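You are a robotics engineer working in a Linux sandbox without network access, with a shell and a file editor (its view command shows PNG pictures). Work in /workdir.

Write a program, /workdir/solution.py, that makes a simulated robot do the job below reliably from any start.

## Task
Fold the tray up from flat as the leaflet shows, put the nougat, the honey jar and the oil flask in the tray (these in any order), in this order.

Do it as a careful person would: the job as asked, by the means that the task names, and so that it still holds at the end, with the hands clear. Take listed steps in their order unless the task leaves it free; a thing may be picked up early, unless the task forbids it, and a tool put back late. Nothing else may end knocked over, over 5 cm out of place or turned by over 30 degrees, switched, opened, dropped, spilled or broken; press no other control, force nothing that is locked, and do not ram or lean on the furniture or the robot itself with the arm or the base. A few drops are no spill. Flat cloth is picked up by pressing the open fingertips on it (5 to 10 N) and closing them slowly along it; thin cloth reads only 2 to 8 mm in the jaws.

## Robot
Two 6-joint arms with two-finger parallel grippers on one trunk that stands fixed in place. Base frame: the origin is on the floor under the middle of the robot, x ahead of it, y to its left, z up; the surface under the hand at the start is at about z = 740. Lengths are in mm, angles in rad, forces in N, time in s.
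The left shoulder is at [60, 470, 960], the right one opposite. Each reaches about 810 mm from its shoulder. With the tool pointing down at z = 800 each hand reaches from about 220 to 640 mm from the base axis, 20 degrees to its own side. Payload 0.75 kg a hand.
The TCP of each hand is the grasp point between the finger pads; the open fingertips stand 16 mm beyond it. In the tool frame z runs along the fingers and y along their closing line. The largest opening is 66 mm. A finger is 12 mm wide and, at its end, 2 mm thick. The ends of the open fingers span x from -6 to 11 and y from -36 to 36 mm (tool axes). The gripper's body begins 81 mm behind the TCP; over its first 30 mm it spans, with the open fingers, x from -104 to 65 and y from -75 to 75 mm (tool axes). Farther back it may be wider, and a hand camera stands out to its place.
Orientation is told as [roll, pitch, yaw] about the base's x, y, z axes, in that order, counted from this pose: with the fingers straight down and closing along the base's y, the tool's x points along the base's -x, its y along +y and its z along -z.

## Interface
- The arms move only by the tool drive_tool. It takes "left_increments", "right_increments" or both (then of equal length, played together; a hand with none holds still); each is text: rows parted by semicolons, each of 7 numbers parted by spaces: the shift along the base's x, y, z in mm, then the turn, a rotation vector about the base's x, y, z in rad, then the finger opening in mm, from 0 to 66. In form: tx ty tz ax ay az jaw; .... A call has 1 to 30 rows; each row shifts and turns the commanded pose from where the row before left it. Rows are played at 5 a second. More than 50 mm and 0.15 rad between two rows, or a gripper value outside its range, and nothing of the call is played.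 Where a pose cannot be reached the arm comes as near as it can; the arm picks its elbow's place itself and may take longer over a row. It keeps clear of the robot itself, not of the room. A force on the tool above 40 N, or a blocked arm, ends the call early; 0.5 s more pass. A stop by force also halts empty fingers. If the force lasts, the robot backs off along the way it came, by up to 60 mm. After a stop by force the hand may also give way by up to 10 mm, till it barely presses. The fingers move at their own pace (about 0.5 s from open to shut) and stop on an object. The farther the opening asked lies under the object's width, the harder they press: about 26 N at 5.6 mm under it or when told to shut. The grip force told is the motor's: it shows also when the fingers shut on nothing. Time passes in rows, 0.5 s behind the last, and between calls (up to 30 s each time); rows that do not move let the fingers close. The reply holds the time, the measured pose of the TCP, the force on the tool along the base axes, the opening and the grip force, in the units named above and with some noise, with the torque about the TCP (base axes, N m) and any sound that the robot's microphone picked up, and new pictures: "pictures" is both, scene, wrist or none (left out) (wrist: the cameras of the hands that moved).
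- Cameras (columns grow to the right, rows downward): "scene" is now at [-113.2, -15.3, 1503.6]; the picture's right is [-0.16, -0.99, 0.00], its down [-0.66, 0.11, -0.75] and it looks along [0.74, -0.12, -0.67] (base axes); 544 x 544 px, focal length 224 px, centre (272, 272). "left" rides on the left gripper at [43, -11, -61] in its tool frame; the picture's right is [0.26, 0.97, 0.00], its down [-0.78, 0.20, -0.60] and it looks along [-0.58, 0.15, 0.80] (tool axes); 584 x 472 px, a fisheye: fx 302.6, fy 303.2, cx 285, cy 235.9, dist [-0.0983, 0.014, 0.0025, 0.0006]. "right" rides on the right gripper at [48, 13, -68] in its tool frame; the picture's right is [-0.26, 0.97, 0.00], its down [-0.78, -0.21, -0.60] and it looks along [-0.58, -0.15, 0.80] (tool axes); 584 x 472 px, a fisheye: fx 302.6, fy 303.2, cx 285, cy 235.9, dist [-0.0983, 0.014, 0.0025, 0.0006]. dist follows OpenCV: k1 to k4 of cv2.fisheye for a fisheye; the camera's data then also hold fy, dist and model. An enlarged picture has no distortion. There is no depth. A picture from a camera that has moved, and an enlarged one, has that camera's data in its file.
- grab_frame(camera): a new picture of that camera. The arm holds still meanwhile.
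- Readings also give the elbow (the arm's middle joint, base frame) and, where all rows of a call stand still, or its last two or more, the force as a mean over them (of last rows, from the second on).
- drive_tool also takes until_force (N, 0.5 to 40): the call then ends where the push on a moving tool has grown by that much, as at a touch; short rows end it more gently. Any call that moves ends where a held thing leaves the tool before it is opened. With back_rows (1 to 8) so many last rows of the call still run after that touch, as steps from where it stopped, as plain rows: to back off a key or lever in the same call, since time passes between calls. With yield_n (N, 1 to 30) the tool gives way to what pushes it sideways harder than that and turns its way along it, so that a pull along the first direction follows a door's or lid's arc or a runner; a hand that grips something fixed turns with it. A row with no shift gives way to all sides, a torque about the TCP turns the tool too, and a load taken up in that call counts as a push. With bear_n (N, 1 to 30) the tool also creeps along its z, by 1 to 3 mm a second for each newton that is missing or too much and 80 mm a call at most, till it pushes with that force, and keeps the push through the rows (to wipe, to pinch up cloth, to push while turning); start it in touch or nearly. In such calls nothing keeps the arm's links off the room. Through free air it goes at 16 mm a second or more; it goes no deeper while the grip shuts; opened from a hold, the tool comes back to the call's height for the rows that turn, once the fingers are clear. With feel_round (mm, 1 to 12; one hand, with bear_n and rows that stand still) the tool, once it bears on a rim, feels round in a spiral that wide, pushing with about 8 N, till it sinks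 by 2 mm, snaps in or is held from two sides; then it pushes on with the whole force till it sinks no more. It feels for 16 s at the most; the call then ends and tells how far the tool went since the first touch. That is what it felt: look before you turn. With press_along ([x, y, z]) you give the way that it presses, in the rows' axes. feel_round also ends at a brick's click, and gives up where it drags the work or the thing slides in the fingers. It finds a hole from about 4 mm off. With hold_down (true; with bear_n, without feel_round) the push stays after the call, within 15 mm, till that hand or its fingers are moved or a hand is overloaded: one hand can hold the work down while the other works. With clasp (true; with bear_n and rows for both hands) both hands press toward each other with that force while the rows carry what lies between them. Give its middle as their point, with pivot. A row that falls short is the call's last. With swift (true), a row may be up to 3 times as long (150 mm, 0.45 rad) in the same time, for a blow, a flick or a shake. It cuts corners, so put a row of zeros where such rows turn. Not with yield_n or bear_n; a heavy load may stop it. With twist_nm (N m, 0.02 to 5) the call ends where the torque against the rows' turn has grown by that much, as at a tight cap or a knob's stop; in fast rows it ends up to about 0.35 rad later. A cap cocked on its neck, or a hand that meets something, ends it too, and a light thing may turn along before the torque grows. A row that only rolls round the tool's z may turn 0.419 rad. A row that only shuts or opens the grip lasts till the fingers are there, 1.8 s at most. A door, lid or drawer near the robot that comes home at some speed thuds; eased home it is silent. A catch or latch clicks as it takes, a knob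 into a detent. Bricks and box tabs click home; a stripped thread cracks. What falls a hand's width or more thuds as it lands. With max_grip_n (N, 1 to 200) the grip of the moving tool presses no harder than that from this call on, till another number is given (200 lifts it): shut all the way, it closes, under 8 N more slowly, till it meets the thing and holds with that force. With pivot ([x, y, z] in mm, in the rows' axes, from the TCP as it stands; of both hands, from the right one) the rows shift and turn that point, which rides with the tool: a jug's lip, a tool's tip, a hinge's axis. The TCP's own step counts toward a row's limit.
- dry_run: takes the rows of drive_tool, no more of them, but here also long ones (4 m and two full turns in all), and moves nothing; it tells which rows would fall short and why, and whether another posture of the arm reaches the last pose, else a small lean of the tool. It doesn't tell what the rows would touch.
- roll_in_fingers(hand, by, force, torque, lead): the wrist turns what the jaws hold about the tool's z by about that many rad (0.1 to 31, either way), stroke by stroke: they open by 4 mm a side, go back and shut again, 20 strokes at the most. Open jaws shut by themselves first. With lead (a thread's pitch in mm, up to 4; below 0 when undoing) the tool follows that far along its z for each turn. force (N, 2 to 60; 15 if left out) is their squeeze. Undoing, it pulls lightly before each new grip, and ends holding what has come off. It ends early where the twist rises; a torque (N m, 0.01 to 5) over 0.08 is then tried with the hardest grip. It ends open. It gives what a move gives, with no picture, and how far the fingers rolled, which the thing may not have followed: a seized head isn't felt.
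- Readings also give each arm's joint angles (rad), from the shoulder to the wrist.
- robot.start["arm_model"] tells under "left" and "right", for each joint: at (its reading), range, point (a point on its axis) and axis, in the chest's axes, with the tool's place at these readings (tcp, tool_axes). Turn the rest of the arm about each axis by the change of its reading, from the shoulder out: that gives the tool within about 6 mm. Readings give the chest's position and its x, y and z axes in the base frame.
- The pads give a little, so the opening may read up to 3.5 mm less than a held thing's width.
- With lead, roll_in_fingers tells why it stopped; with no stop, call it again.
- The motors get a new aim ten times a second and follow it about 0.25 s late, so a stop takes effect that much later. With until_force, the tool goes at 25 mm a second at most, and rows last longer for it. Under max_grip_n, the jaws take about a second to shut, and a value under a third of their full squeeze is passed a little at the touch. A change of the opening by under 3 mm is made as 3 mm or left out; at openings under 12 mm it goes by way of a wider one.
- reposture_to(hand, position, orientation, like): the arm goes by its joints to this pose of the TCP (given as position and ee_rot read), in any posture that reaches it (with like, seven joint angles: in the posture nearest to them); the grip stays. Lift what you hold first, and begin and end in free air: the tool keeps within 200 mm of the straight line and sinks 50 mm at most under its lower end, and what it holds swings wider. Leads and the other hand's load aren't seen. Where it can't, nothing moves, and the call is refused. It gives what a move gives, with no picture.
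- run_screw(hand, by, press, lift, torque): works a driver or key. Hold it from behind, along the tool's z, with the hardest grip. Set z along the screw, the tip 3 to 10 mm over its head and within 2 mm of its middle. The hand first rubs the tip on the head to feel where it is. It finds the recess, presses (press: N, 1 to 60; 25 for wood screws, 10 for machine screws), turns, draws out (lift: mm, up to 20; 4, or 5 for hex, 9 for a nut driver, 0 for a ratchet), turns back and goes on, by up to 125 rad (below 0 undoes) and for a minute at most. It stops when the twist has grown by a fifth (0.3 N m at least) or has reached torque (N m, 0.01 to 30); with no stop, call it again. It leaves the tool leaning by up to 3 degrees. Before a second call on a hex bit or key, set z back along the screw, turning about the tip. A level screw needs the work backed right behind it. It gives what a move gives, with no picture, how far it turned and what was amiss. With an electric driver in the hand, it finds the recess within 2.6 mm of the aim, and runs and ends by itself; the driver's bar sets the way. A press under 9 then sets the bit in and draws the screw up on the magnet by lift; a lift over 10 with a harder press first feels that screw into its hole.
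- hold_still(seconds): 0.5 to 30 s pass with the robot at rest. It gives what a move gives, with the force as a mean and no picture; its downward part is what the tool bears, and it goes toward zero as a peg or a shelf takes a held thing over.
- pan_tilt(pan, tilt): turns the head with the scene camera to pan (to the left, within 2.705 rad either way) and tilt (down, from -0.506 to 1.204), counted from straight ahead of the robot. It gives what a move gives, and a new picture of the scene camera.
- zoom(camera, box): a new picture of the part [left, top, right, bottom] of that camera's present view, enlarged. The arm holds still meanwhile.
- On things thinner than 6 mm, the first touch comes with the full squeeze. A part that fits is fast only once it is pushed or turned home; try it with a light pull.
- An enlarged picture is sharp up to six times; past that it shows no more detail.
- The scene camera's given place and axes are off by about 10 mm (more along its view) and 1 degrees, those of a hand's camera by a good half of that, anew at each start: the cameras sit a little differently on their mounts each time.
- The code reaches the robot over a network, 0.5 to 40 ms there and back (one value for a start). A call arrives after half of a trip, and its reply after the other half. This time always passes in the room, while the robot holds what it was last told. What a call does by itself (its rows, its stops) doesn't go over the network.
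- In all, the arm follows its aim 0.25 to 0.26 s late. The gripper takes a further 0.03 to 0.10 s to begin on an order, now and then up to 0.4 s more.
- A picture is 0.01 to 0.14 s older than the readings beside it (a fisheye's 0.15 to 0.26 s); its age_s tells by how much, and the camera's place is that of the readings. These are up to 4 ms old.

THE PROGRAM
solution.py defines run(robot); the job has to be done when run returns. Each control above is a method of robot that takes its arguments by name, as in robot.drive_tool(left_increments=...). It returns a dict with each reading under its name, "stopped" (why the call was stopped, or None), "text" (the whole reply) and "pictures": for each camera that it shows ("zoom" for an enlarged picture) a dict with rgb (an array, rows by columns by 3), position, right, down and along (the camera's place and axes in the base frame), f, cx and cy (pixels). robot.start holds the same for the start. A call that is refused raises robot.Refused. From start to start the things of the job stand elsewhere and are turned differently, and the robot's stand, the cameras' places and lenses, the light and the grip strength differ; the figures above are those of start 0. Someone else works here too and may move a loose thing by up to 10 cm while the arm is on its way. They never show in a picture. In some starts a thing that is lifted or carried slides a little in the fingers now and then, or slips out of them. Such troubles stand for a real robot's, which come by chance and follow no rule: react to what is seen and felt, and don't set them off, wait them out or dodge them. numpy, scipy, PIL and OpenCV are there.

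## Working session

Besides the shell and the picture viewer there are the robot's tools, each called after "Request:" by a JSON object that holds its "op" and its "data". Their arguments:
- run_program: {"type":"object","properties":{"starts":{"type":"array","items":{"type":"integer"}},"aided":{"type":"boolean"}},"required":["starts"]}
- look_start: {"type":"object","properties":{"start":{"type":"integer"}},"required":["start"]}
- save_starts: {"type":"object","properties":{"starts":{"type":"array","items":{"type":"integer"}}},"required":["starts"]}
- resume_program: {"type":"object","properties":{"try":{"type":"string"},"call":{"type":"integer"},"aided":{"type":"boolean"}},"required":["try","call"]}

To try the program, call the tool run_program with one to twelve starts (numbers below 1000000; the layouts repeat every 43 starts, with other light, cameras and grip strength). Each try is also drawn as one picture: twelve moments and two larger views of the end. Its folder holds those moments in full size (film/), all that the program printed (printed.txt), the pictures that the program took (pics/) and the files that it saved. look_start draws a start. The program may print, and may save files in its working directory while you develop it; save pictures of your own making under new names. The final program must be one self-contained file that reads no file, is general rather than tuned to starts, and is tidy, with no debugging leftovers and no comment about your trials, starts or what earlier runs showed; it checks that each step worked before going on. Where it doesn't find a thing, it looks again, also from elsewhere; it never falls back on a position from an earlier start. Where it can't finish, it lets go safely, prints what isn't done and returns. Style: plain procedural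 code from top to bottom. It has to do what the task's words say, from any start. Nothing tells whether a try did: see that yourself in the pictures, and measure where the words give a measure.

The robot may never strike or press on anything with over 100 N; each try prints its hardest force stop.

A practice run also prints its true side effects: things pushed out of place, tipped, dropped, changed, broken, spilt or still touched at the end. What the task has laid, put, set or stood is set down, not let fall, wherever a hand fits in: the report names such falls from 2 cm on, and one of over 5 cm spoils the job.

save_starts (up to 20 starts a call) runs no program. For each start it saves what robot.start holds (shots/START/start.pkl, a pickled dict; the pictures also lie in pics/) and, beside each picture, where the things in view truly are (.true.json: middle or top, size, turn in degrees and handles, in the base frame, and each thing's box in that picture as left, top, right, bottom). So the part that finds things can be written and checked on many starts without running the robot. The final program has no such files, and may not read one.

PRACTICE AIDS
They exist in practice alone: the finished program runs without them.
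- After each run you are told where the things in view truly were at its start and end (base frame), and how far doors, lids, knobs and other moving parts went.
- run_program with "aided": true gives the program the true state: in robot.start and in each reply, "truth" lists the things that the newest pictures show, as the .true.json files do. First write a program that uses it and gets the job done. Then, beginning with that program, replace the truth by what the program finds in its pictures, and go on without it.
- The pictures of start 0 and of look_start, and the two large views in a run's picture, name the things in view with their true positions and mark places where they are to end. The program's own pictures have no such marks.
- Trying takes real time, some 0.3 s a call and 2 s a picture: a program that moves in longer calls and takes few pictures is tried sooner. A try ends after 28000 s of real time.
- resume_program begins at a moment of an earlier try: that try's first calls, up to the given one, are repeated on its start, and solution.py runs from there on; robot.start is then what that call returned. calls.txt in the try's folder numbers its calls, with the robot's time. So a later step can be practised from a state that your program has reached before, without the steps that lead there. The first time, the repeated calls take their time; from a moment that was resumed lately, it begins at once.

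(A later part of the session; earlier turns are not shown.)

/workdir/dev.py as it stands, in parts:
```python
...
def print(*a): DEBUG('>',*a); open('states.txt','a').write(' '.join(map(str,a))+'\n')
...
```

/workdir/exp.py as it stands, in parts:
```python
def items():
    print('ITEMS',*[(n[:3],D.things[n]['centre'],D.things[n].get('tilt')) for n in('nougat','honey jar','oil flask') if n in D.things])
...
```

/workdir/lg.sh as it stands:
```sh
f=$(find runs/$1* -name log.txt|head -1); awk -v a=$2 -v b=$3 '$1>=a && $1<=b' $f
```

```bash
cd /workdir && cat src/d_survey.py src/e_items.py; cat dev.py exp.py mk.sh
```

```text
# ---------------------------------------------------------------- surveying the table

CELL = 4.0
MAP_CORNER = np.array([100.0, -760.0])
MAP = np.dstack(np.mgrid[0:190, 0:381]) * CELL + MAP_CORNER
DECK_SHADOW = 245
BENCH = np.array([388.0, 0.0, np.pi / 2])
HIGH_LOOKS = ((150, 40, 160, 20, 90), (200, 0, 170, 0, 45), (150, 0, 160, 25, 0))
LOW_LOOKS = ((220, -60, 120, 0, 90), (200, 0, 90, 30, 0), (110, 0, 100, 25, 0), (90, 60, 110, 22, 90),
             (90, -60, 110, 22, 90))


def map_of(picture, image, height=0, cells=MAP):
    """What a picture's image shows at a height over each cell of the table."""
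    points = np.dstack([cells, np.full(cells.shape[:2], TABLE_Z + height)])
    return sample(np.asarray(image, np.float32), project(picture, points, *camera_pose(picture)))


def on_map(image, points):
    return sample(image, ((np.atleast_2d(points)[:, :2] - MAP_CORNER) / CELL)[None, :, ::-1])[0]


def stand_by(*hands):
    """Take these hands up, out of the head camera's view of the table."""
    travel_both({hand: [goal(np.r_[aimed(hand, frame=TABLE)[0][:2], max(200, aimed(hand, frame=TABLE)[0][2])]),
                        goal([330, 240 * SIDE[hand], 400], DOWN, OPEN)] for hand in hands}, TIPS, 35, TABLE)


def enlarged(xs, ys):
    """A head camera's picture of this part of the table."""
    corners = [(x, y, TABLE_Z + z) for x in xs for y in ys for z in (0, 130)]
    pixels = np.clip(project(S.head, corners, *stated_camera(S.head)), 0, S.head["rgb"].shape[1::-1])
    reply = S.robot.zoom(camera="scene", box=[int(value) for value in (*pixels.min(0), *pixels.max(0))])
    return balanced(reply["pictures"]["zoom"], "scene")


def tray_shadow(picture, place, shape):
    """The cells that the tray would hide from a camera, on a map of this shape with the tray's place in its middle."""
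    (origin, turn), lens = tray_frame(place), camera_pose(picture)[0]
    mask = np.zeros(shape, np.uint8)
    for (outline, *_), fold, shift in zip(PANELS, *panel_frames(S.x[ANGLES])):
        rays = (np.c_[outline, np.full(len(outline), CARD)] @ fold.T + shift) @ turn.T + origin - lens
        cells = (lens + rays * (TABLE_Z - lens[2]) / rays[:, 2:] - origin)[:, :2] / CELL + np.array(shape) // 2
        cv2.fillPoly(mask, [np.round(cells[:, ::-1] * 8).astype(np.int32)], 1, shift=3)
    return mask


def search_tray(picture, near, reach, yaws):
    """Find the tray, in its present shape, as pale card with wood all round; tells how well it fits, from -1 to 1."""
    signs = map_of(picture, card_or_wood(picture["rgb"])) * (MAP[..., 0] > DECK_SHADOW)
    allowed, fits = np.linalg.norm(MAP - near, axis=2) < reach, []
    for yaw in yaws:
        inside = tray_shadow(picture, [*near, yaw], (141, 141))
        ring = cv2.dilate(inside, np.ones((11, 11))) - inside
        kernel = (inside / inside.sum() - ring / ring.sum()) / 2
        score = np.where(allowed, cv2.filter2D(signs, -1, kernel, borderType=cv2.BORDER_CONSTANT), -1)
        fits.append((score.max(), *MAP.reshape(-1, 2)[score.argmax()], yaw))
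    DEBUG('search', picture['camera'], np.round(max(fits), 2))
    return max(fits)[0], np.array(max(fits)[1:])


def find_blank():
    for xs, ys in (((200, 720), (-400, 400)), ((150, 800), (-700, 700))):
        picture = enlarged(xs, ys)
        fit, place = search_tray(picture, BENCH[:2], 350, np.radians(np.arange(0, 180, 3)))
        if fit > 0.35:
            assume(TRAY, place, [40, 40, 0.08])
            if len(learn_from(picture, place)) >= 20:
                learn_cast(picture)
                return
        listen(S.robot.pan_tilt(pan=0, tilt=0.95))
        S.head = S.reply["pictures"]["scene"]
    raise Trouble("the flat tray is not to be seen")


def follow_tray():
    """See with the head camera whether the tray still lies where it was left."""
    x, y, yaw = S.x[TRAY]
    picture = enlarged((x - 150, x + 150), (y - 330, y + 330))
    fit, place = search_tray(picture, S.x[TRAY][:2], 130, yaw + np.radians(np.arange(-30, 31, 2)))
    if fit > 0.35 and (abs(place - S.x[TRAY]) > [10, 10, 0.07]).any():
        assume(TRAY, place, [10, 10, 0.05])
        learn_from(picture, place)


def look_for_tray(picture):
    """Learn from a picture in which the tray may lie some way from where it is expected."""
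    _, place = search_tray(picture, S.x[TRAY][:2], 70, S.x[TRAY][2] + np.radians(np.arange(-10, 11, 2)))
    return learn_from(picture, place)


def learn_mounts():
    for hand, side in SIDE.items():
        for along in (120, 90, 60):
            travel(hand, [within_reach(hand, [along * side, 0, 160], leaning([side, 0], 15, -60 * side))])
            picture = photograph(hand)
            if learn_mount(picture):
                break
        else:
            raise Trouble("a hand camera does not show its fingertips against the card")
        look_for_tray(picture)
        learn_cast(picture)
        stand_by(hand)


def calibrate(poses):
    """Look at the flat blank from several postures, which shows each arm's joint offsets."""
    for u, v, z, lean, yaw in poses:
        travel_both({hand: [within_reach(hand, [u * side, v, z], leaning([side, 0], lean, -yaw * side))]
                     for hand, side in SIDE.items()}, TIPS)
        for hand in HANDS:
            look(hand)


# ---------------------------------------------------------------- finding the three things

# Each colour's ranges of log(green / red), log(blue / green) and log(red), all less those of the table's wood.
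COLOURS = {"wood": ((-0.15, 0.14), (-0.25, 0.25), (-9, 9)), "light": ((0.1, 9), (-0.1, 9), (0.1, 9)),
           "dark": ((0.2, 9), (0.15, 9), (-9, -0.2)), "gold": ((0, 0.15), (-9, -0.27), (-9, 9)),
           "amber": ((-0.22, 0), (-9, -0.3), (-9, 9)), "green": ((0.16, 9), (-9, -0.05), (-9, 0.3)),
           "red": ((-9, -0.25), (0.1, 9), (-9, 9))}


def rounds(*rings):
    """Points on level circles, each given by its radius and height."""
    return np.array([about(2, turn) @ [radius, 0, z] for radius, z in rings for turn in range(0, 360, 15)])


def oblongs(*rings):
    """The corners of level rectangles, each given by its half length, half width and height."""
    return np.array([(a * x, b * y, z) for x, y, z in rings for a in (1, -1) for b in (1, -1)], float)


NOUGAT = SimpleNamespace(
    name="nougat", height=32, radius=34, width=46, hold=9, grip=4.5, margin=55, berth=195, side=1, slot=63,
    turns=range(0, 180, 4), lying=False, waist=None,
    parts=((("red",), [oblongs((10.5, 5.5, 31)) + [0, y, 0] for y in (16.5, -16.5)]),
           (("light", "red"), [oblongs((25, 19, 0), (29, 18, 5), (24, 23, 5), (29, 18, 27), (24, 23, 27),
                                               (25, 19, 32))])))
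JAR = SimpleNamespace(
    name="honey jar", height=65, radius=26, width=52, hold=30, grip=25, margin=80, berth=235, side=1, slot=-9,
    turns=[0], lying=False, waist=43,
    parts=((("gold",), [rounds((25, 65), (25, 56))]), (("gold", "amber"), [rounds((26, 2), (26, 50), (25, 65))])))
FLASK = SimpleNamespace(
    name="oil flask", height=127, radius=20, width=39, hold=46, grip=25, margin=115, berth=300, side=-1, slot=-72,
    turns=[0], lying=False, waist=56,
    parts=((("green",), [rounds((19.5, 2), (19.5, 78), (9, 104))]), (("dark",), [rounds((10, 112), (10, 127))])))
ITEMS = (NOUGAT, JAR, FLASK)


def shows(picture, *colours):
    """Where a picture shows one of these colours."""
    if "hues" not in picture:
        red, green, blue = np.log(cv2.GaussianBlur(picture["rgb"].astype(np.float32), (0, 0), 1) + 6).transpose(2, 0, 1)
        hues, wood = np.dstack([green - red, blue - green, red]), card_or_wood(picture["rgb"]) < 0
        picture["hues"] = hues - (np.median(hues[wood], 0) if wood.any() else 0)
    return np.any([cv2.inRange(picture["hues"], *zip(*COLOURS[colour])) for colour in colours], 0)


def shape_of(item, lying):
    """An item's parts and the turns to try; a toppled one has its top toward x and its waist over the origin."""
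    if not lying:
        return item.parts, item.turns
    return [(colours, [(hull - [0, 0, item.waist]) @ about(1, 90).T + [0, 0, item.radius] for hull in hulls])
            for colours, hulls in item.parts], range(0, 360, 6)


def match(picture, item, lying, near, cell):
    """The best fit of an item's coloured parts within 20 cells of a place: its score up to 1, place and turn."""
    lens, half, size = camera_pose(picture)[0] - [*near, TABLE_Z], int(90 / cell), 2 * int(90 / cell) + 1
    grid = near + cell * np.dstack(np.mgrid[-half - 20:half + 21, -half - 20:half + 21])
    parts, turns = shape_of(item, lying)
    scores = np.zeros((len(turns), 41, 41))
    for colours, hulls in parts:
        height = np.mean([hull[:, 2].mean() for hull in hulls])
        seen = map_of(picture, shows(picture, *colours), height, grid)
        for score, turn in zip(scores, turns):
            inside = np.zeros((size, size), np.float32)
            for hull in hulls:
                rays = hull @ about(2, turn).T - lens
                cells = (lens + rays * (height - lens[2]) / np.minimum(rays[:, 2:], -1))[:, 1::-1] / cell + half
                cv2.fillConvexPoly(inside, cv2.convexHull(np.round(cells * 8).astype(np.int32)), 1, shift=3)
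            ring = cv2.dilate(inside, np.ones((2 * int(5 / cell) + 1,) * 2)) - inside
            score += cv2.matchTemplate(seen, inside / (inside.sum() + 1) - ring / (ring.sum() + 1), cv2.TM_CCORR)
    scores = cv2.GaussianBlur(scores.transpose(1, 2, 0).copy(), (0, 0), 1).reshape(41, 41, -1) / len(parts)
    row, column, turn = np.unravel_index(scores.argmax(), scores.shape)
    return SimpleNamespace(score=scores.max(), lying=lying, turn=turns[turn],
                           at=near + cell * (np.array([row, column]) - 20))


def spot(picture, item, allowed, postures=(False, True)):
    """Look for an item, upright or toppled, over the allowed cells; notes its place and tells whether it is there."""
    fits = [SimpleNamespace(score=0, lying=False)]
    for lying in postures if item.waist else (False,):
        colours, hulls = shape_of(item, lying)[0][0]
        blobs = cv2.GaussianBlur(map_of(picture, shows(picture, *colours), hulls[0][:, 2].mean()), (0, 0), 4) * allowed
        for _ in range(3):
            near = MAP.reshape(-1, 2)[blobs.argmax()]
            if blobs.max() > 0.03:
                fits.append(match(picture, item, lying, near, 2))
            blobs[np.linalg.norm(MAP - near, axis=2) < 45] = 0
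    best = max(fits, key=lambda fit: fit.score * (0.72 if fit.lying else 1))
    if best.score > 0.15 and picture["camera"] in HANDS:
        best = match(picture, item, best.lying, best.at, 1)
    DEBUG('spot', item.name, picture['camera'], {k: np.round(v * 1.0, 2).tolist() for k, v in vars(best).items()}, [round(float(max([0] + [f.score for f in fits[1:] if f.lying == l])), 2) for l in (0, 1)])
    if best.score > 0.22:
        item.at, item.turn, item.lying = best.at, best.turn, best.lying
    return best.score > 0.22


def map_room(pictures):
    """For each cell, how far it lies from the table's edges and from the large things that stand on it."""
    bare = np.any([map_of(picture, shows(picture, "wood")) > 0.5 for picture in pictures], 0)
    u, v = np.abs(in_tray(MAP)).transpose(2, 0, 1)
    bare = (bare | (u < 245) & (v < 135) | (MAP[..., 0] < 330)).astype(np.uint8)
    disc = cv2.getStructuringElement(cv2.MORPH_ELLIPSE, (23, 23))
    bare = cv2.morphologyEx(cv2.medianBlur(bare, 5), cv2.MORPH_CLOSE, disc)
    return CELL * (cv2.distanceTransform(bare, cv2.DIST_L2, 5) - cv2.distanceTransform(1 - bare, cv2.DIST_L2, 5))


def survey():
    """Find the three things with the head camera; for those it misses, look again from the hands."""
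    stand_by(*HANDS)
    follow_tray()
    pictures = [enlarged((230, 760), ys) for ys in ((-60, 640), (-640, 60))]
    S.room = map_room(pictures)
    table = (abs(MAP[..., 0] - 490) < 300) & (abs(MAP[..., 1]) < 640) & (S.room > -40)
    missing = [item for item in ITEMS if not any(spot(picture, item, table) for picture in pictures[::item.side])]
    for x, y in ((380, 300), (380, 80), (500, 300), (330, 450)):
        for hand in HANDS:
            if missing:
                travel(hand, [goal([x, y * SIDE[hand], 230], pointing(-30 * SIDE[hand], 15))], frame=TABLE)
                picture = photograph(hand)
                missing = [item for item in missing if not spot(picture, item, table)]
                stand_by(hand)
    if missing:
        raise Trouble("the %s is not to be seen" % missing[0].name)


import pickle,base64,inspect
np.set_printoptions(precision=1,suppress=True,linewidth=200)
AN=['N','F','LN','LF','RN','RF','Lo','Lt','Li','Ro','Rt','Ri']
L,R=LEFT,RIGHT
def DEBUG(*a): open('log.txt','a').write(str(S.robot.n)+' '+' '.join(map(str,a))+'\n')
_print=print
def print(*a): DEBUG('>',*a); open('states.txt','a').write(' '.join(map(str,a))+'\n')
class Counter:
    def __init__(s,r): s._r=r; s.n=0; s.start=r.start; s.Refused=r.Refused
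    def __getattr__(s,k):
        f=getattr(s._r,k)
        def g(**a):
            out=f(**a); s.n+=1
            pickle.dump((s.n,k,a,{x:y for x,y in out.items() if x not in('pictures','truth')}),open('calls.pkl','ab'))
            if out.get('truth'): note(out['truth'])
            for line in out['text'].split('\n'):
                if any(w in line.lower() for w in('click','sound','thud','crack','short','heard')): print('  #',s.n,line[:150])
            if out.get('stopped'): print('  #',s.n,out['stopped'][11:85])
            return out
        return g
D=SimpleNamespace(ang=np.zeros(12),tray=None,things={})
def note(truth):
    T={t['name']:t for t in truth}; D.things.update(T)
    if 'tray' in T:
        t=T['tray']; yaw=np.radians(t['yaw']); yaw+=np.pi*(np.sin(yaw)<0); D.tray=np.array([*t['centre'][:2],yaw]); D.tilt=(t['tilt'],t['centre'][2])
    if D.tray is None: return
    for n,t in T.items():
        if 'now' not in t or not n.startswith('tray'): continue
        p=spin([0,0,D.tray[2]]).T@(np.array(t['pivot'])-[*D.tray[:2],740]); e=1 if p[0]>0 else -1; s=1 if p[1]>0 else -1
        D.ang[EAR[e,s] if 'ear' in n else END[e] if 'outer' in n else END[e]+1 if 'top' in n else END[e]+2 if 'inner' in n else WALL[s]]=t['now']
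def begin(robot):
    S.robot=Counter(robot); S.reply=robot.start
    if 'SAVED' in globals():
        d=pickle.loads(base64.b64decode(SAVED)); S.robot.n=d.pop('n'); vars(D).update(d.pop('D')); S.carrying=False; [vars(i).update(at=a[0],turn=a[1]) for i,a in zip(ITEMS,d.pop('items',[]))]; vars(S).update(d); [vars(o).setdefault('trim',np.zeros(3)) for o in S.order.values()]; return
    S.clicks=0; S.head=robot.start['pictures']['scene']; start_arms(); start_estimate(); D.scene={k:v for k,v in robot.start['pictures']['scene'].items() if k!='rgb'}
    if robot.start.get('truth'): note(robot.start['truth'])
def save(name):
    ZOOM and wait(); d={k:v for k,v in vars(S).items() if k not in('robot','reply')}; d['n']=S.robot.n; d['D']=vars(D); d['items']=[(getattr(i,'at',None),getattr(i,'turn',0)) for i in ITEMS]
    pickle.dump(d,open(name+'.pkl','wb')); print('CHECKPOINT',name,S.robot.n)
ZOOM=False
def close(P=(0,0,30),s=75):
    if not ZOOM: return
    o,T=tray_frame(); u,v=project(D.scene,o+T@np.array(P,float),*stated_camera(D.scene)); S.robot.zoom(camera='scene',box=[int(u-s),int(v-s),int(u+s),int(v+s)])
def angles(a): return ' '.join(f"{n}={x:.0f}" for n,x in zip(AN,a) if abs(x)>1.5)
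def changed():
    old=getattr(D,'shown',np.zeros(12)); k=abs(D.ang-old)>.8; D.shown=np.where(k,D.ang,old)
    return ' '.join(f"{n}={x:.0f}" for n,x,c in zip(AN,D.ang,k) if c)
def state(tag,h=None,pt=TIP,P=(0,0,30),s=75):
    close(P,s); o,T=tray_frame()
    x='' if h is None else f"tip {np.round(where(h,pt)[0]).astype(int)} F {np.round(T.T@S.reply[h+'_wrist_force']).astype(int)} w {width(h)}"
    print(tag,f"#{S.robot.n} t{S.reply['t']:.0f}",x,changed(),D.tray is not None and f"| tray {D.tray[0]:.0f} {D.tray[1]:.0f} {np.degrees(D.tray[2]):.0f} {D.tilt if D.tilt[0] else ''}")
def true_angles(doubt=1): assume(ANGLES,D.ang,doubt)
_drive=drive
def drive(ways,points,step,frame=None,**options):
    want={h:joint_path(h,g,points[h],step,frame) for h,g in ways.items()}
    ok=_drive(ways,points,step,frame,**options); f=lambda a,d=1:' '.join(f'{x:.{d}f}' for x in a); T=(frame or tray_frame())[1]
    fr=[x for x in inspect.stack() if x.function not in('drive','work','travel','travel_both','arrive','press','bear')][0]
    for h,path in want.items():
        q,jaw,F=path[-1]; P,A=pose_at(h,q,points[h],frame); p,a=where(h,points[h],frame); lim=S.arm[h].limits
        bad=[k for k in range(6) if any(x[0][k]<lim[k,0] or x[0][k]>lim[k,1] for x in path)]
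        if bad: print('  LIMIT',S.robot.n,fr.function,h,bad)
        open('log.txt','a').write(f"{S.robot.n} {fr.function} {h[0]} n{len(path)} aim {f(P,0)} err {f(p-P)} rot {f(np.degrees(spin_of(a@A.T)))} F {f(T.T@F,0)} {f(T.T@S.order[h].trim,0) if F.any() else ''}| {f(T.T@S.reply[h+'_wrist_force'],0)} jaw {jaw:.0f} {width(h)} {S.reply[h+'_gripper_force']:.0f} {'' if ok else 'STOP'}\n")
    return ok
def handzoom(h,pt,s=50):
    m=S.mount[h]; c=dict(f=302.6,fy=303.2,cx=285,cy=235.9,model='fisheye',dist=[-0.0983,0.014,0.0025,0.0006])
    u,v=project(c,pt,m[0]+S.x[MOUNT[h]][:3],m[1]); S.robot.zoom(camera=h,box=[int(u-s),int(v-s),int(u+s),int(v+s)])
def items():
    print('ITEMS',*[(n[:3],D.things[n]['centre'],D.things[n].get('tilt')) for n in('nougat','honey jar','oil flask') if n in D.things])
def items():
    print('ITEMS',*[(n[:3],D.things[n]['centre'],D.things[n].get('tilt')) for n in('nougat','honey jar','oil flask') if n in D.things])
STAGES=[('cal',lambda:(stand_by(*HANDS),find_blank(),learn_mounts(),calibrate(HIGH_LOOKS))),
 ('parked',lambda:(clear_bench(),items())),
 ('slid',lambda:(bring_to_bench(),state('slid'),calibrate(LOW_LOOKS[1:]))),
 ('near',lambda:fold_wall(1,156)),('walls',lambda:fold_wall(-1,130)),
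 ('lears',lambda:fold_ears(LEFT)),('ears',lambda:fold_ears(RIGHT)),
 ('left',lambda:(clear_bench(),close_end(LEFT))),('folded',lambda:close_end(RIGHT)),
 ('filled',lambda:(fill_tray(),items()))]
def run(robot):
    begin(robot); names=[n for n,_ in STAGES]; done=[]
    try:
        for name,f in STAGES[names.index(S.stage)+1 if hasattr(S,'stage') else 0:]:
            f(); S.stage=name; save(name); done.append(f'{name} {S.robot.n}')
            if name==LAST: break
    except Trouble as t: print('TROUBLE',t); _print('TROUBLE',t)
    _print(', '.join(done),'| clicks',S.clicks,'|',angles(D.ang))
LAST='filled'
cat src/[a-y]_*.py dev.py exp.py > solution.py
if [ -n "$1" ]; then echo "SAVED='$(base64 -w0 $(find runs/$1* -name $2.pkl | head -1))'" >> solution.py; fi
python3 -m py_compile solution.py
```

```bash
cd /workdir && P=runs/102_start60/pics; ls $P | grep png | sort -n | sed -n 17,40p | tr '\n' ' '; cat mont.py; python3 mont.py tmp/m.png 3 0.8 $P/070_zoom.png $P/071_zoom.png $P/079_left.png $P/099_zoom.png $P/100_zoom.png $P/104_left.png
```

```text
070_zoom.png 071_zoom.png 072_zoom.png 079_left.png 099_zoom.png 100_zoom.png 101_zoom.png 104_left.png 109_right.png 114_left.png 119_right.png 123_left.png 128_right.png 137_left.png 145_left.png 177_zoom.png 178_zoom.png 179_zoom.png 182_left.png 187_right.png 191_left.png 196_right.png 200_left.png 205_right.png import sys,cv2,numpy as np
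def mont(files,out,cols=2,scale=1.0,labels=None):
    ims=[cv2.imread(f) if isinstance(f,str) else f for f in files]
    ims=[cv2.resize(i,None,fx=scale,fy=scale,interpolation=cv2.INTER_AREA if scale<1 else cv2.INTER_CUBIC) for i in ims]
    h=max(i.shape[0] for i in ims); w=max(i.shape[1] for i in ims)
    rows=(len(ims)+cols-1)//cols
    M=np.zeros((rows*h,cols*w,3),np.uint8)
    for k,i in enumerate(ims):
        r,c=divmod(k,cols); M[r*h:r*h+i.shape[0],c*w:c*w+i.shape[1]]=i
        lab=labels[k] if labels else (files[k].split('/')[-1][:-4] if isinstance(files[k],str) else '')
        cv2.putText(M,lab,(c*w+3,r*h+14),0,0.45,(0,255,255),1)
    cv2.imwrite(out,M)
if __name__=='__main__':
    mont(sys.argv[4:],sys.argv[1],int(sys.argv[2]),float(sys.argv[3]))
```

View /workdir/tmp/m.png

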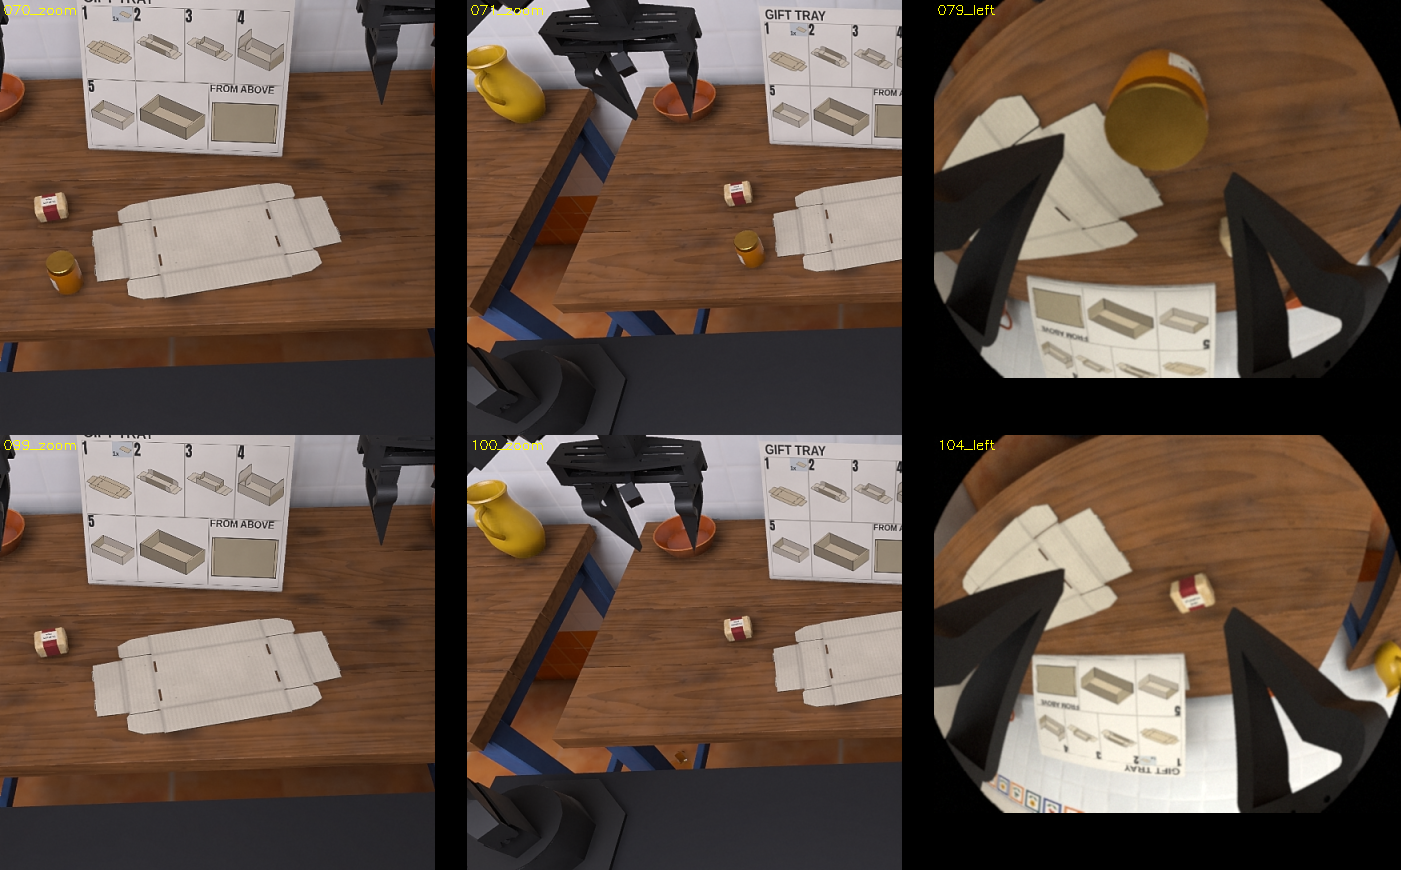

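```bash
cd /workdir && cp exp_stages.py exp.py && sed -i "s/^LAST=.*/LAST='parked'/" exp.py && sh mk.sh && P=runs/102_start59/pics; ls $P | grep png | sort -n | tail -32 | tr '\n' ' '; cat src/g_ends.py
```

```text
206_left.png 208_right.png 211_left.png 213_right.png 216_left.png 219_right.png 222_left.png 224_right.png 227_left.png 229_right.png 293_right.png 299_right.png 327_right.png 330_left.png 332_right.png 399_right.png 405_right.png 426_right.png 436_left.png 457_left.png 460_zoom.png 469_right.png 487_left.png 508_left.png 514_zoom.png 522_right.png 544_left.png 567_left.png 573_zoom.png 585_right.png 602_left.png 625_left.png 

# ---------------------------------------------------------------- the ears and the ends

LEAD = np.array([-2.65, 0.0, 16.0])


def hold_base(hand, u, lean):
    """Hold the tray by its base, from above its walls."""
    axes = leaning([SIDE[hand], 0], lean)
    travel(hand, [goal([u, 0, 100], axes, 0)], CORNER)
    hold_down(hand, u, 0, axes)


def hold_wall(hand, side, angle):
    """Hold the tray down by a long wall, pinched at this angle."""
    other, axes = OTHER[hand], astride(hand, side * ACROSS, 90 - angle, 25)
    at = np.array([40 * SIDE[hand], side * (HALF_WIDTH + 26 / np.tan(np.radians(angle))), 28])
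    travel(hand, [goal(at + [25 * SIDE[hand], 0, 70], axes, OPEN)])
    hold_base(other, 45 * SIDE[other], 20)
    look(hand)
    arrive(hand, at, axes, TIP, 2)
    work(hand, [goal(jaw=30, rows=3), goal(jaw=0, rows=3), goal(rows=4)], max_grip_n=25)
    assume([crease(WALL[side])], angle - 1, 2)
    lean_on(hand, 22)
    rise(other, 100)
    state('held',hand)


def crack_ear(hand, side):
    """Draw an ear in with the outer fingertip, low down, where the pull tips the wall least; tells if it gave way."""
    end, axes = SIDE[hand], astride(hand, side * ACROSS, 12, 25)
    outside = 92 - 0.65 * np.clip(S.x[crease(EAR[end, side])], 0, 25)

    def stop(u, outer, gap, height=22):
        return goal(np.array([u * end, side * (outer - gap / 2), height + (gap - 40) / 10]), axes, gap - 1)

    travel(hand, [stop(160, outside + 20, 60, 90), stop(155, outside + 10, 60, 45)], LEAD)
    arrive(hand, stop(152, outside, 60).at, axes, LEAD, 3)
    work(hand, [stop(152, 62, 52), stop(149, 44, 44), stop(138, 29, 36), stop(122, 25, 30), stop(112, 25, 30)], LEAD)
    wait(2)
    state(f'cracked',hand,LEAD)
    jammed = where(hand, LEAD)[0][0] * end > 121 and np.linalg.norm(felt(hand)) > 14
    travel(hand, [stop(140, 25, 30), stop(180, 25, 30, 30)], LEAD, 10)
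    return not jammed


def iron_ear(hand, side):
    """Sweep an ear round with the inner finger, far enough for it to spring back to square; tells if it got there.

    The outer finger passes wide of the wall's corner and then closes in to back the wall.
    """
    end, axes = SIDE[hand], astride(hand, side * ACROSS, lean=25)

    def stop(u, inner, gap, newtons=0):
        return goal(np.array([u * end, side * (inner + gap / 2), 32]), axes, gap - 1, np.array([-newtons * end, 0, 0]))

    travel(hand, [stop(180, 44, 60)], LEAD, 12)
    work(hand, [stop(150, 40, 60), stop(135, 35, 60, 2)], LEAD, max_grip_n=20)
    for u, inner, gap in ((122, 34, 60), (110, 34, 60), (98, 36, 54), (91, 37, 44), (85, 38, 36), (79, 41, 27),
                          (79, 41, 27)):
        if work(hand, [stop(u, inner, gap, 2)], LEAD):
            insist(hand)
        if where(hand, LEAD)[0][0] * end > u + 14:
            break
    wait(5)
    ironed = where(hand, LEAD)[0][0] * end < 85
    state(f'ironed g{grip_force(hand)}',hand,LEAD)
    travel(hand, [stop(87, 39, 29), stop(98, 38, 31), stop(125, 38, 34)] if ironed else [stop(150, 38, 56)], LEAD, 8)
    rise(hand, 100)
    return ironed


def fold_ear(hand, side):
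    """Fold an ear in; tells whether the tray is then seen where it was, with that ear square."""
    index = EAR[SIDE[hand], side]
    learn_from(view_end(hand))
    if not (crack_ear(hand, side) and iron_ear(hand, side)):
        return False
    assume([crease(index)], 86, 5)
    picture = view_end(hand)
    return len(learn_from(picture)) >= 35 and recognise(picture, index, [86, 0, 15, 30], 5)[0] > 70


def refold_ear(hand, side):
    """Fold an ear that has jammed on the flap under it, while the other hand keeps its wall from tipping inward.

    Such an ear pushes the tray along, so this is first found again and drawn back to the bench by that wall.
    """
    other = OTHER[hand]
    assume([crease(EAR[SIDE[hand], side])], 25, 10)
    stand_by(*HANDS)
    follow_tray()
    stand_back(hand)
    hold_wall(other, side, 82)
    stand_back(hand)
    settle(other)
    work(other, [goal(force=[0, 0, -6], rows=2), goal(*aimed(other))], frame=tray_frame(BENCH))
    assume(TRAY, BENCH, [10, 10, 0.05])
    lean_on(other, 22)
    state('drawn back')
    square = fold_ear(hand, side)
    let_go(other)
    state(f'ear again {square}')
    return square


def fold_ears(hand):
    """Fold both ears at this hand's end of the tray, while the other hand holds the base."""
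    for side in (-1, 1):
        stand_back(hand)
        hold_base(OTHER[hand], -10 * SIDE[hand], 25)
        square = fold_ear(hand, side)
        rise(OTHER[hand], 100)
        state(f'ear {square}')
        if not square and not any(refold_ear(hand, side) for _ in range(3)):
            raise Trouble("an ear does not fold in")


def on_flap(end, outer, top, inner, radius):
    """A point behind an end's inner wall, this far from its crease, with the end's three creases at these angles."""
    angles = np.zeros(12)
    angles[END[end]:END[end] + 3] = outer, top, inner
    return folded(panel_frames(angles), [END[end] + 2], np.array([[(178.1 + radius) * end, 0, 0]]))[0]


def loosen_flap(hand, tilt):
    """Nip an end's flat flap by its edge and bend the inner wall up a little, so that a fingertip gets under it."""
    end = SIDE[hand]
    out = np.array([end, 0.0, 0])
    axes = astride(hand, out, tilt)
    inner = fingertip(axes, -out)
    travel(hand, [goal([166.5 * end, 5, 100], axes, OPEN), goal([166.5 * end, 5, 40])], inner)
    look(hand)
    arrive(hand, [166.5 * end, 5, 9], axes, inner, 2)
    held = nip(hand, out, 229, -4) and rock({hand: -4}, out, 20)
    let_go(hand)
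    assume(crease(END[end]) + np.arange(3), [0.5, 1, 6], [1, 2, 3])
    state('loose')
    return held


def lift_flap(hand):
    """Work a slanting fingertip under an end's loosened flap and curl it up, so that it stays standing."""
    end, axes = SIDE[hand], leaning([SIDE[hand], 0], 45)
    tip = TIP + [0, np.sign(axes[0, 1]) * end * 18, 0]
    travel(hand, [goal([240 * end, 0, 110], axes, 35), goal([240 * end, 0, 35])], tip)
    look(hand)
    arrive(hand, [237 * end, 0, 6], axes, tip, 2)
    work(hand, [goal([232 * end, 0, 2.5], rows=2), goal([216 * end, 0, 2.5], force=[-2 * end, 0, 0], rows=4)], tip)
    work(hand, [goal([213 * end, 0, 12], force=[-3 * end, 0, 1], rows=3), goal([209 * end, 0, 25], rows=3)], tip)
    work(hand, [goal(on_flap(end, outer, 11, 11, 36), force=NO_FORCE) for outer in np.linspace(13, 88, 16)], tip)
    wait(4)
    shares = np.linspace(1, 0.35, 8)
    travel(hand, [goal(on_flap(end, 88 * s, 11 * s, 11 * s, 36 + 30 * (1 - s))) for s in shares], tip, 12)
    travel(hand, [goal([240 * end, 0, 130])], tip)


def backing(hand, gap, tilt, height, u=120.5, force=NO_FORCE):
    """The goal that puts the outer fingertip behind an end's outer wall, with the jaws this far apart."""
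    out = np.array([SIDE[hand], 0.0, 0])
    axes = astride(hand, out, tilt)
    at = u * out + [0, 0, height] - np.sign(axes[:, 1] @ out) * axes[:, 1] * gap / 2
    return goal(at, axes, gap - 1, np.array(force, float), 3)


def curl_flap(hand):
    """Push the standing flap over with the inner finger, close to the wall top, so that this takes a full set."""
    end = SIDE[hand]
    out = np.array([end, 0.0, 0])
    axes = astride(hand, out, 20)
    inner = TIP - np.sign(axes[:, 1] @ out) * np.array([0, 28.5, 0])
    travel(hand, [goal([225 * end, 0, 130], axes, 54), goal([205 * end, 0, 75])], inner)
    for pose in ((70, 7, 8, 18), (90, 12, 10, 15), (91, 38, 12, 13), (91, 62, 15, 11), (91, 80, 15, 10)):
        arrive(hand, on_flap(end, *pose), axes, inner, 2.5)
    travel(hand, [goal(on_flap(end, 91, 102, 15, 10), force=[0, 0, -4], rows=4), goal(rows=2)], inner)
    state(f'iron',hand,inner,(110*end,0,50),40)


def raise_curl(hand):
    """Raise an end that has sprung open again with the outer finger, and lay the inner one on its inner wall."""
    travel(hand, [backing(hand, 55, 35, 110, 170), backing(hand, 55, 35, 42, 170)])
    for step in (backing(hand, 55, 35, 42), backing(hand, 36, 25, 44)):
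        travel(hand, [step], step=8)
        arrive(hand, step.at, step.axes, TIP, 2)
    state(f'raised',hand,TIP,(110*SIDE[hand],0,50),40)


def roll_end(hand):
    """Stroke the inner wall down with the inner finger, while the outer one backs the outer wall."""
    for gap, tilt, height, u in ((30, 16, 38, 123), (30, 10, 33, 120.5), (29, 4, 27, 120.5), (27, -3, 22, 120.5)):
        travel(hand, [backing(hand, gap, tilt, height, u), goal()], step=6, max_grip_n=200)
    state(f'rolled',hand,TIP,(110*SIDE[hand],0,50),40)


def catch_tabs(hand):
    """Pinch the two walls together and rock the pinch, which draws the tabs over the base and into their slots.

    The grip is let off by degrees, so that the tabs have time to drop. Gives the pinch's joint angles.
    """
    end, clicks = SIDE[hand], S.clicks
    out = np.array([end, 0.0, 0])
    work(hand, [goal(jaw=0, rows=6)])
    for back in (6, 9, 12, 14):
        for tilt in (back, -8):
            step = backing(hand, width(hand) + 1, tilt, 19)
            work(hand, [goal(step.at, step.axes, rows=4), goal(rows=2)])
        state(f'tilt {back} g{grip_force(hand):.0f}',hand,TIP,(110*end,0,50),40)
        if S.clicks > clicks:
            break
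    settle(hand)
    work(hand, [goal(axes=astride(hand, out, -3), force=NO_FORCE, rows=3)])
    pinch = read_joints(hand)
    for newtons in (8, 4, 2):
        work(hand, [goal(aimed(hand)[0] - [0, 0, 0.5], rows=8)], max_grip_n=newtons)
    state(f'eased g{grip_force(hand):.0f}',hand,TIP,(110*end,0,50),40)
    work(hand, [goal(jaw=14, rows=4)], max_grip_n=200)
    let_go(hand)
    return pinch


def seat_tabs(hand, pinch):
    """Press the wall top down, above where it was pinched, which drives the tabs into their slots."""
    at, axes = np.r_[pose_at(hand, pinch)[0][:2] - [SIDE[hand], 0], 65], astride(hand, ACROSS, lean=5)
    travel(hand, [goal(at + [0, 0, 35], axes, 60)])
    arrive(hand, at, axes, TIP, 1.2)
    press({hand: TIP}, 28, 57)
    wait(1)
    state('seated',hand,TIP,(110*SIDE[hand],0,50),40)
    rise(hand, 100)


FLAT, STANDING, CURLED, CLOSED = (0.5, 1, 6), (48, 2, 9), (52, 43, 62), (89.5, 83, 96)


def end_shape(hand, *shapes):
    """Which of these shapes an end is seen to have; the first is the likely one."""
    travel(hand, [goal([175 * SIDE[hand], 60, 150], leaning([SIDE[hand], 0], 8), OPEN)])
    known = S.x.copy(), S.cov.copy()
    seen = recognise(photograph(hand), END[SIDE[hand]], shapes, 5)
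    shape = min(shapes, key=lambda shape: np.linalg.norm(seen - shape))
    if shape == CLOSED:
        S.x, S.cov = known
        assume(crease(END[SIDE[hand]]) + np.arange(3), CLOSED, 0.5)
    state(f'shape {seen.round()} :')
    return shape


def stand_flap(hand):
    for tries, nudge in enumerate(TILT_NUDGES * 2, 1):
        if loosen_flap(hand, 2.7 + nudge) or tries % 3 == 0:
            lift_flap(hand)
            if end_shape(hand, STANDING, FLAT) == STANDING:
                return True
    return False


def lock_flap(hand):
    for curl in [curl_flap] + [raise_curl] * 3:
        clicks = S.clicks
        curl(hand)
        roll_end(hand)
        pinch = catch_tabs(hand)
        for presses in range(4):
            if end_shape(hand, CLOSED, STANDING, CURLED) != CLOSED:
                break
            if presses == 3 or presses and S.clicks >= clicks + 2:
                return True
            seat_tabs(hand, pinch)
    return False


def close_end(hand):
    """Raise an end wall, roll it over the ears and lock its tabs.

    The other hand holds the far wall just short of upright, so that the end rolls in past it.
    """
    stand_back(hand)
    hold_wall(OTHER[hand], -1, 88.8)
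    closed = stand_flap(hand) and lock_flap(hand)
    let_go(OTHER[hand])
    if not closed:
        raise Trouble("an end wall does not close")
    assume([crease(EAR[SIDE[hand], side]) for side in WALL], 89.5, 0.5)
    assume([crease(index) for index in WALL.values()], 89, 1)
```

Request:
{"op": "run_program", "data": {"starts": [60], "aided": true}}

```text
start 60: the program ran to its end; ended at 158 s after 125 calls; force stops 0; side effects: none; picture: runs/103_start60/film.png
truly, at the start (base frame, mm): tray middle [493.0, -35.0, 741.0], turned -81.0 degrees; nougat middle [569.0, 284.0, 756.0], turned 102.0 degrees; tray inside top [497.0, -34.0, 743.0], turned -81.0 degrees; honey jar middle [395.0, 232.0, 772.0], turned -172.0 degrees; oil flask middle [534.0, -334.0, 803.0], turned -11.0 degrees; tray front wall middle [401.0, -50.0, 741.0], turned to 0.0 degrees (shut 90.0, open 0.0); tray right front ear middle [425.0, -192.0, 741.0], turned to 0.0 degrees (shut 90.0, open 0.0); tray left front ear middle [379.0, 93.0, 741.0], turned to 0.0 degrees (shut 90.0, open 0.0); tray left inner wall middle [460.0, 167.0, 741.0], turned to 0.0 degrees (shut 90.0, open 0.0); tray left wall top middle [464.0, 138.0, 741.0], turned to 0.0 degrees (shut 90.0, open 0.0); tray left outer wall middle [469.0, 108.0, 741.0], turned to 0.0 degrees (shut 90.0, open 0.0); tray right outer wall middle [516.0, -178.0, 741.0], turned to 0.0 degrees (shut 90.0, open 0.0); tray right wall top middle [521.0, -207.0, 741.0], turned to 0.0 degrees (shut 90.0, open 0.0); tray right inner wall middle [526.0, -236.0, 741.0], turned to 0.0 degrees (shut 90.0, open 0.0); tray left back ear middle [560.0, 123.0, 741.0], turned to 0.0 degrees (shut 90.0, open 0.0); tray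 back wall middle [585.0, -20.0, 741.0], turned to 0.0 degrees (shut 90.0, open 0.0)
truly, at the end (base frame, mm): tray middle [493.0, -35.0, 741.0], turned -81.0 degrees; nougat middle [556.0, 489.0, 756.0], turned 179.0 degrees; tray inside top [497.0, -34.0, 743.0], turned -81.0 degrees; honey jar middle [397.0, 488.0, 772.0], turned -142.0 degrees; oil flask middle [537.0, -495.0, 803.0], turned -26.0 degrees; tray right front ear middle [425.0, -192.0, 741.0], turned to 0.0 degrees (shut 90.0, open 0.0); tray left inner wall middle [460.0, 167.0, 741.0], turned to 0.0 degrees (shut 90.0, open 0.0)
truly, parts that move: tray front wall turns from 90 (shut) to 0 (open) degrees: 0 at the start, 0 to 0 on the way, 0 at the end; tray right front ear turns from 90 (shut) to 0 (open) degrees: 0 at the start, 0 to 0 on the way, 0 at the end; tray left front ear turns from 90 (shut) to 0 (open) degrees: 0 at the start, 0 to 0 on the way, 0 at the end; tray left inner wall turns from 90 (shut) to 0 (open) degrees: 0 at the start, 0 to 0 on the way, 0 at the end; tray left wall top turns from 90 (shut) to 0 (open) degrees: 0 at the start, 0 to 0 on the way, 0 at the end; tray left outer wall turns from 90 (shut) to 0 (open) degrees: 0 at the start, 0 to 0 on the way, 0 at the end; tray right outer wall turns from 90 (shut) to 0 (open) degrees: 0 at the start, 0 to 0 on the way, 0 at the end; tray right wall top turns from 90 (shut) to 0 (open) degrees: 0 at the start, 0 to 0 on the way, 0 at the end
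cal 25, parked 125 | clicks 0 |
```

```bash
cd /workdir && cat > solution.py <<'EOF'
def run(robot):
    r = robot.start
    print({k: v for k, v in r.items() if k in ("t", "left_position", "left_ee_rot", "left_width", "left_gripper_force", "left_wrist_force", "stopped")})
    print(r["text"][:500])
    for k in range(8):
        r = robot.grab_frame(camera="scene" if k else "left")
        print(r["t"], [(t["centre"], t.get("tilt"), t.get("yaw")) for t in r.get("truth", []) if "honey" in t["name"]])
        robot.hold_still(seconds=0.5)
EOF
sh lg.sh 103_start60 60 92 | cut -c1-200
```

```text
60 search scene [  1.  492.  -32.    1.7]
62 spot nougat scene {'score': 0.52, 'lying': 0.0, 'turn': 104.0, 'at': [570.0, 286.0]} [0.52, 0.0]
62 spot honey jar scene {'score': 0.68, 'lying': 0.0, 'turn': 0.0, 'at': [396.0, 234.0]} [0.68, 0.73]
62 spot oil flask scene {'score': 0.66, 'lying': 0.0, 'turn': 0.0, 'at': [538.0, -490.0]} [0.66, 0.65]
63 swing l n8 aim 396 234 185 err -5.8 2.7 0.0 rot -0.3 0.5 -0.1 F 0 0 0 | 0 -1 2 jaw 66 66.0 0 
64 approach l n9 aim 396 234 87 err -5.5 2.4 -4.6 rot 0.3 1.0 -0.5 F 0 0 0 | 1 0 3 jaw 66 66.0 0 
65 approach l n1 aim 396 234 87 err -2.6 1.8 -4.5 rot 0.2 0.2 0.1 F 0 0 0 | -1 0 -2 jaw 66 66.0 0 
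66 approach l n1 aim 396 234 87 err -1.2 0.9 -1.9 rot 0.1 0.2 0.2 F 0 0 0 | 2 -1 -3 jaw 66 66.0 0 
68 spot honey jar left {'score': 0.81, 'lying': 0.0, 'turn': 0.0, 'at': [398.0, 234.0]} [0.76, 0.0]
68 plan honey jar namespace(hand='left', grip=array([ 0,  0, 30]), yaw=-30, lean=10, place=array([400., 490.,  30.]), last_yaw=0, last_lean=10)
69 take l n2 aim 398 234 73 err 0.4 -1.9 1.1 rot -0.3 -0.3 -0.1 F 0 0 0 | 0 -0 3 jaw 66 66.0 0 
70 take l n1 aim 398 234 73 err 1.6 -0.1 0.1 rot -0.0 -0.3 -0.0 F 0 0 0 | -2 1 1 jaw 66 66.0 0 
71 take l n1 aim 398 234 73 err -0.2 0.2 -0.1 rot 0.2 -0.0 0.0 F 0 0 0 | 2 -1 -0 jaw 66 66.0 0 
72 take l n8 aim 398 234 30 err -1.9 0.6 0.2 rot 0.1 0.1 -0.3 F 0 0 0 | 1 -1 3 jaw 66 66.0 0 
73 take l n1 aim 398 234 30 err -1.3 0.7 -1.3 rot -0.1 0.1 -0.0 F 0 0 0 | -2 1 2 jaw 66 66.0 0 
74 take l n10 aim 278 54 29 err -0.4 -0.4 -0.5 rot 0.0 0.0 -0.0 F 0 0 0 | 2 3 1 jaw 0 51.0 21 
75 > took g21.4 #75 t96 tip [278  54  28] F [2 2 1] w 51.0  | tray 493 -35 99 
76 swing l n4 aim 397 234 53 err -1.7 0.9 -4.2 rot 0.4 0.5 0.0 F 0 0 0 | -0 1 -7 jaw 0 51.0 21 
77 carry l n1 aim 397 234 53 err 0.3 0.1 -0.3 rot -0.1 0.3 -0.1 F 0 0 0 | -0 -0 -7 jaw 0 51.0 21 
78 swing l n16 aim 400 490 53 err 2.7 -4.0 5.2 rot -0.1 -0.8 0.1 F 0 0 0 | -2 -1 -2 jaw 0 51.0 21 
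79 carry l n1 aim 400 490 53 err 0.6 -0.6 1.8 rot -0.1 -0.1 -0.1 F 0 0 0 | -1 0 -0 jaw 0 51.0 21 
80 stand_down l n2 aim 400 490 42 err 0.0 0.4 0.6 rot -0.2 0.0 -0.1 F 0 0 0 | 0 0 0 jaw 0 51.0 21 
81 stand_down l n2 aim 400 490 36 err -0.4 0.1 -1.0 rot -0.1 -0.1 0.3 F 0 0 0 | 0 0 -0 jaw 0 51.0 21 
82 stand_down l n1 aim 400 490 34 err -1.6 -0.3 -1.0 rot 0.4 0.3 -0.0 F 0 0 0 | -4 -0 -2 jaw 0 51.0 21 
83 stand_down l n1 aim 400 490 32 err -0.2 -1.0 -0.2 rot 0.1 0.3 -0.2 F 0 0 0 | -4 -1 0 jaw 0 51.0 21 
84 stand_down l n1 aim 400 490 30 err 2.7 -0.8 0.6 rot -0.1 -0.5 -0.3 F 0 0 0 | 2 -0 1 jaw 0 51.0 21 
85 stand_down l n1 aim 400 490 28 err 0.4 0.2 -0.4 rot -0.1 -0.1 0.0 F 0 0 0 | 2 0 1 jaw 0 51.0 22 
86 stand_down l n1 aim 400 490 26 err -0.0 0.0 0.6 rot -0.1 -0.1 0.1 F 0 0 0 | -1 2 8 jaw 0 51.0 21 
86 > set True #86 t108 tip [530  10  27] F [2 0 8] w 51.0  | tray 493 -35 99 
87 move_item l n4 aim 530 10 27 err -0.4 -0.0 -0.1 rot -0.0 0.3 -0.2 F 0 0 0 | -0 -1 0 jaw 66 66.0 0 
88 rise l n10 aim 400 490 185 err 1.9 -0.7 -3.3 rot 0.5 -0.0 0.3 F 0 0 0 | 0 0 -3 jaw 66 66.0 0 
89 stand_by l n11 aim 330 240 400 err 1.9 2.2 1.1 rot 0.8 0.2 -0.2 F 0 0 0 | -4 4 -5 jaw 66 66.0 0 
89 stand_by r n2 aim 330 -240 400 err 4.1 2.3 -4.0 rot -0.6 0.5 -0.1 F 0 0 0 | 4 4 4 jaw 66 66.0 0 
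90 search scene [  1.  492.  -32.    1.7]
92 spot nougat scene {'score': 0.52, 'lying': 0.0, 'turn': 104.0, 'at': [570.0, 286.0]} [0.52, 0.0]
92 spot honey jar scene {'score': 0.67, 'lying': 0.0, 'turn': 0.0, 'at': [400.0, 488.0]} [0.67, 0.68]
92 spot oil flask scene {'score': 0.66, 'lying': 0.0, 'turn': 0.0, 'at': [538.0, -490.0]} [0.66, 0.65]
```

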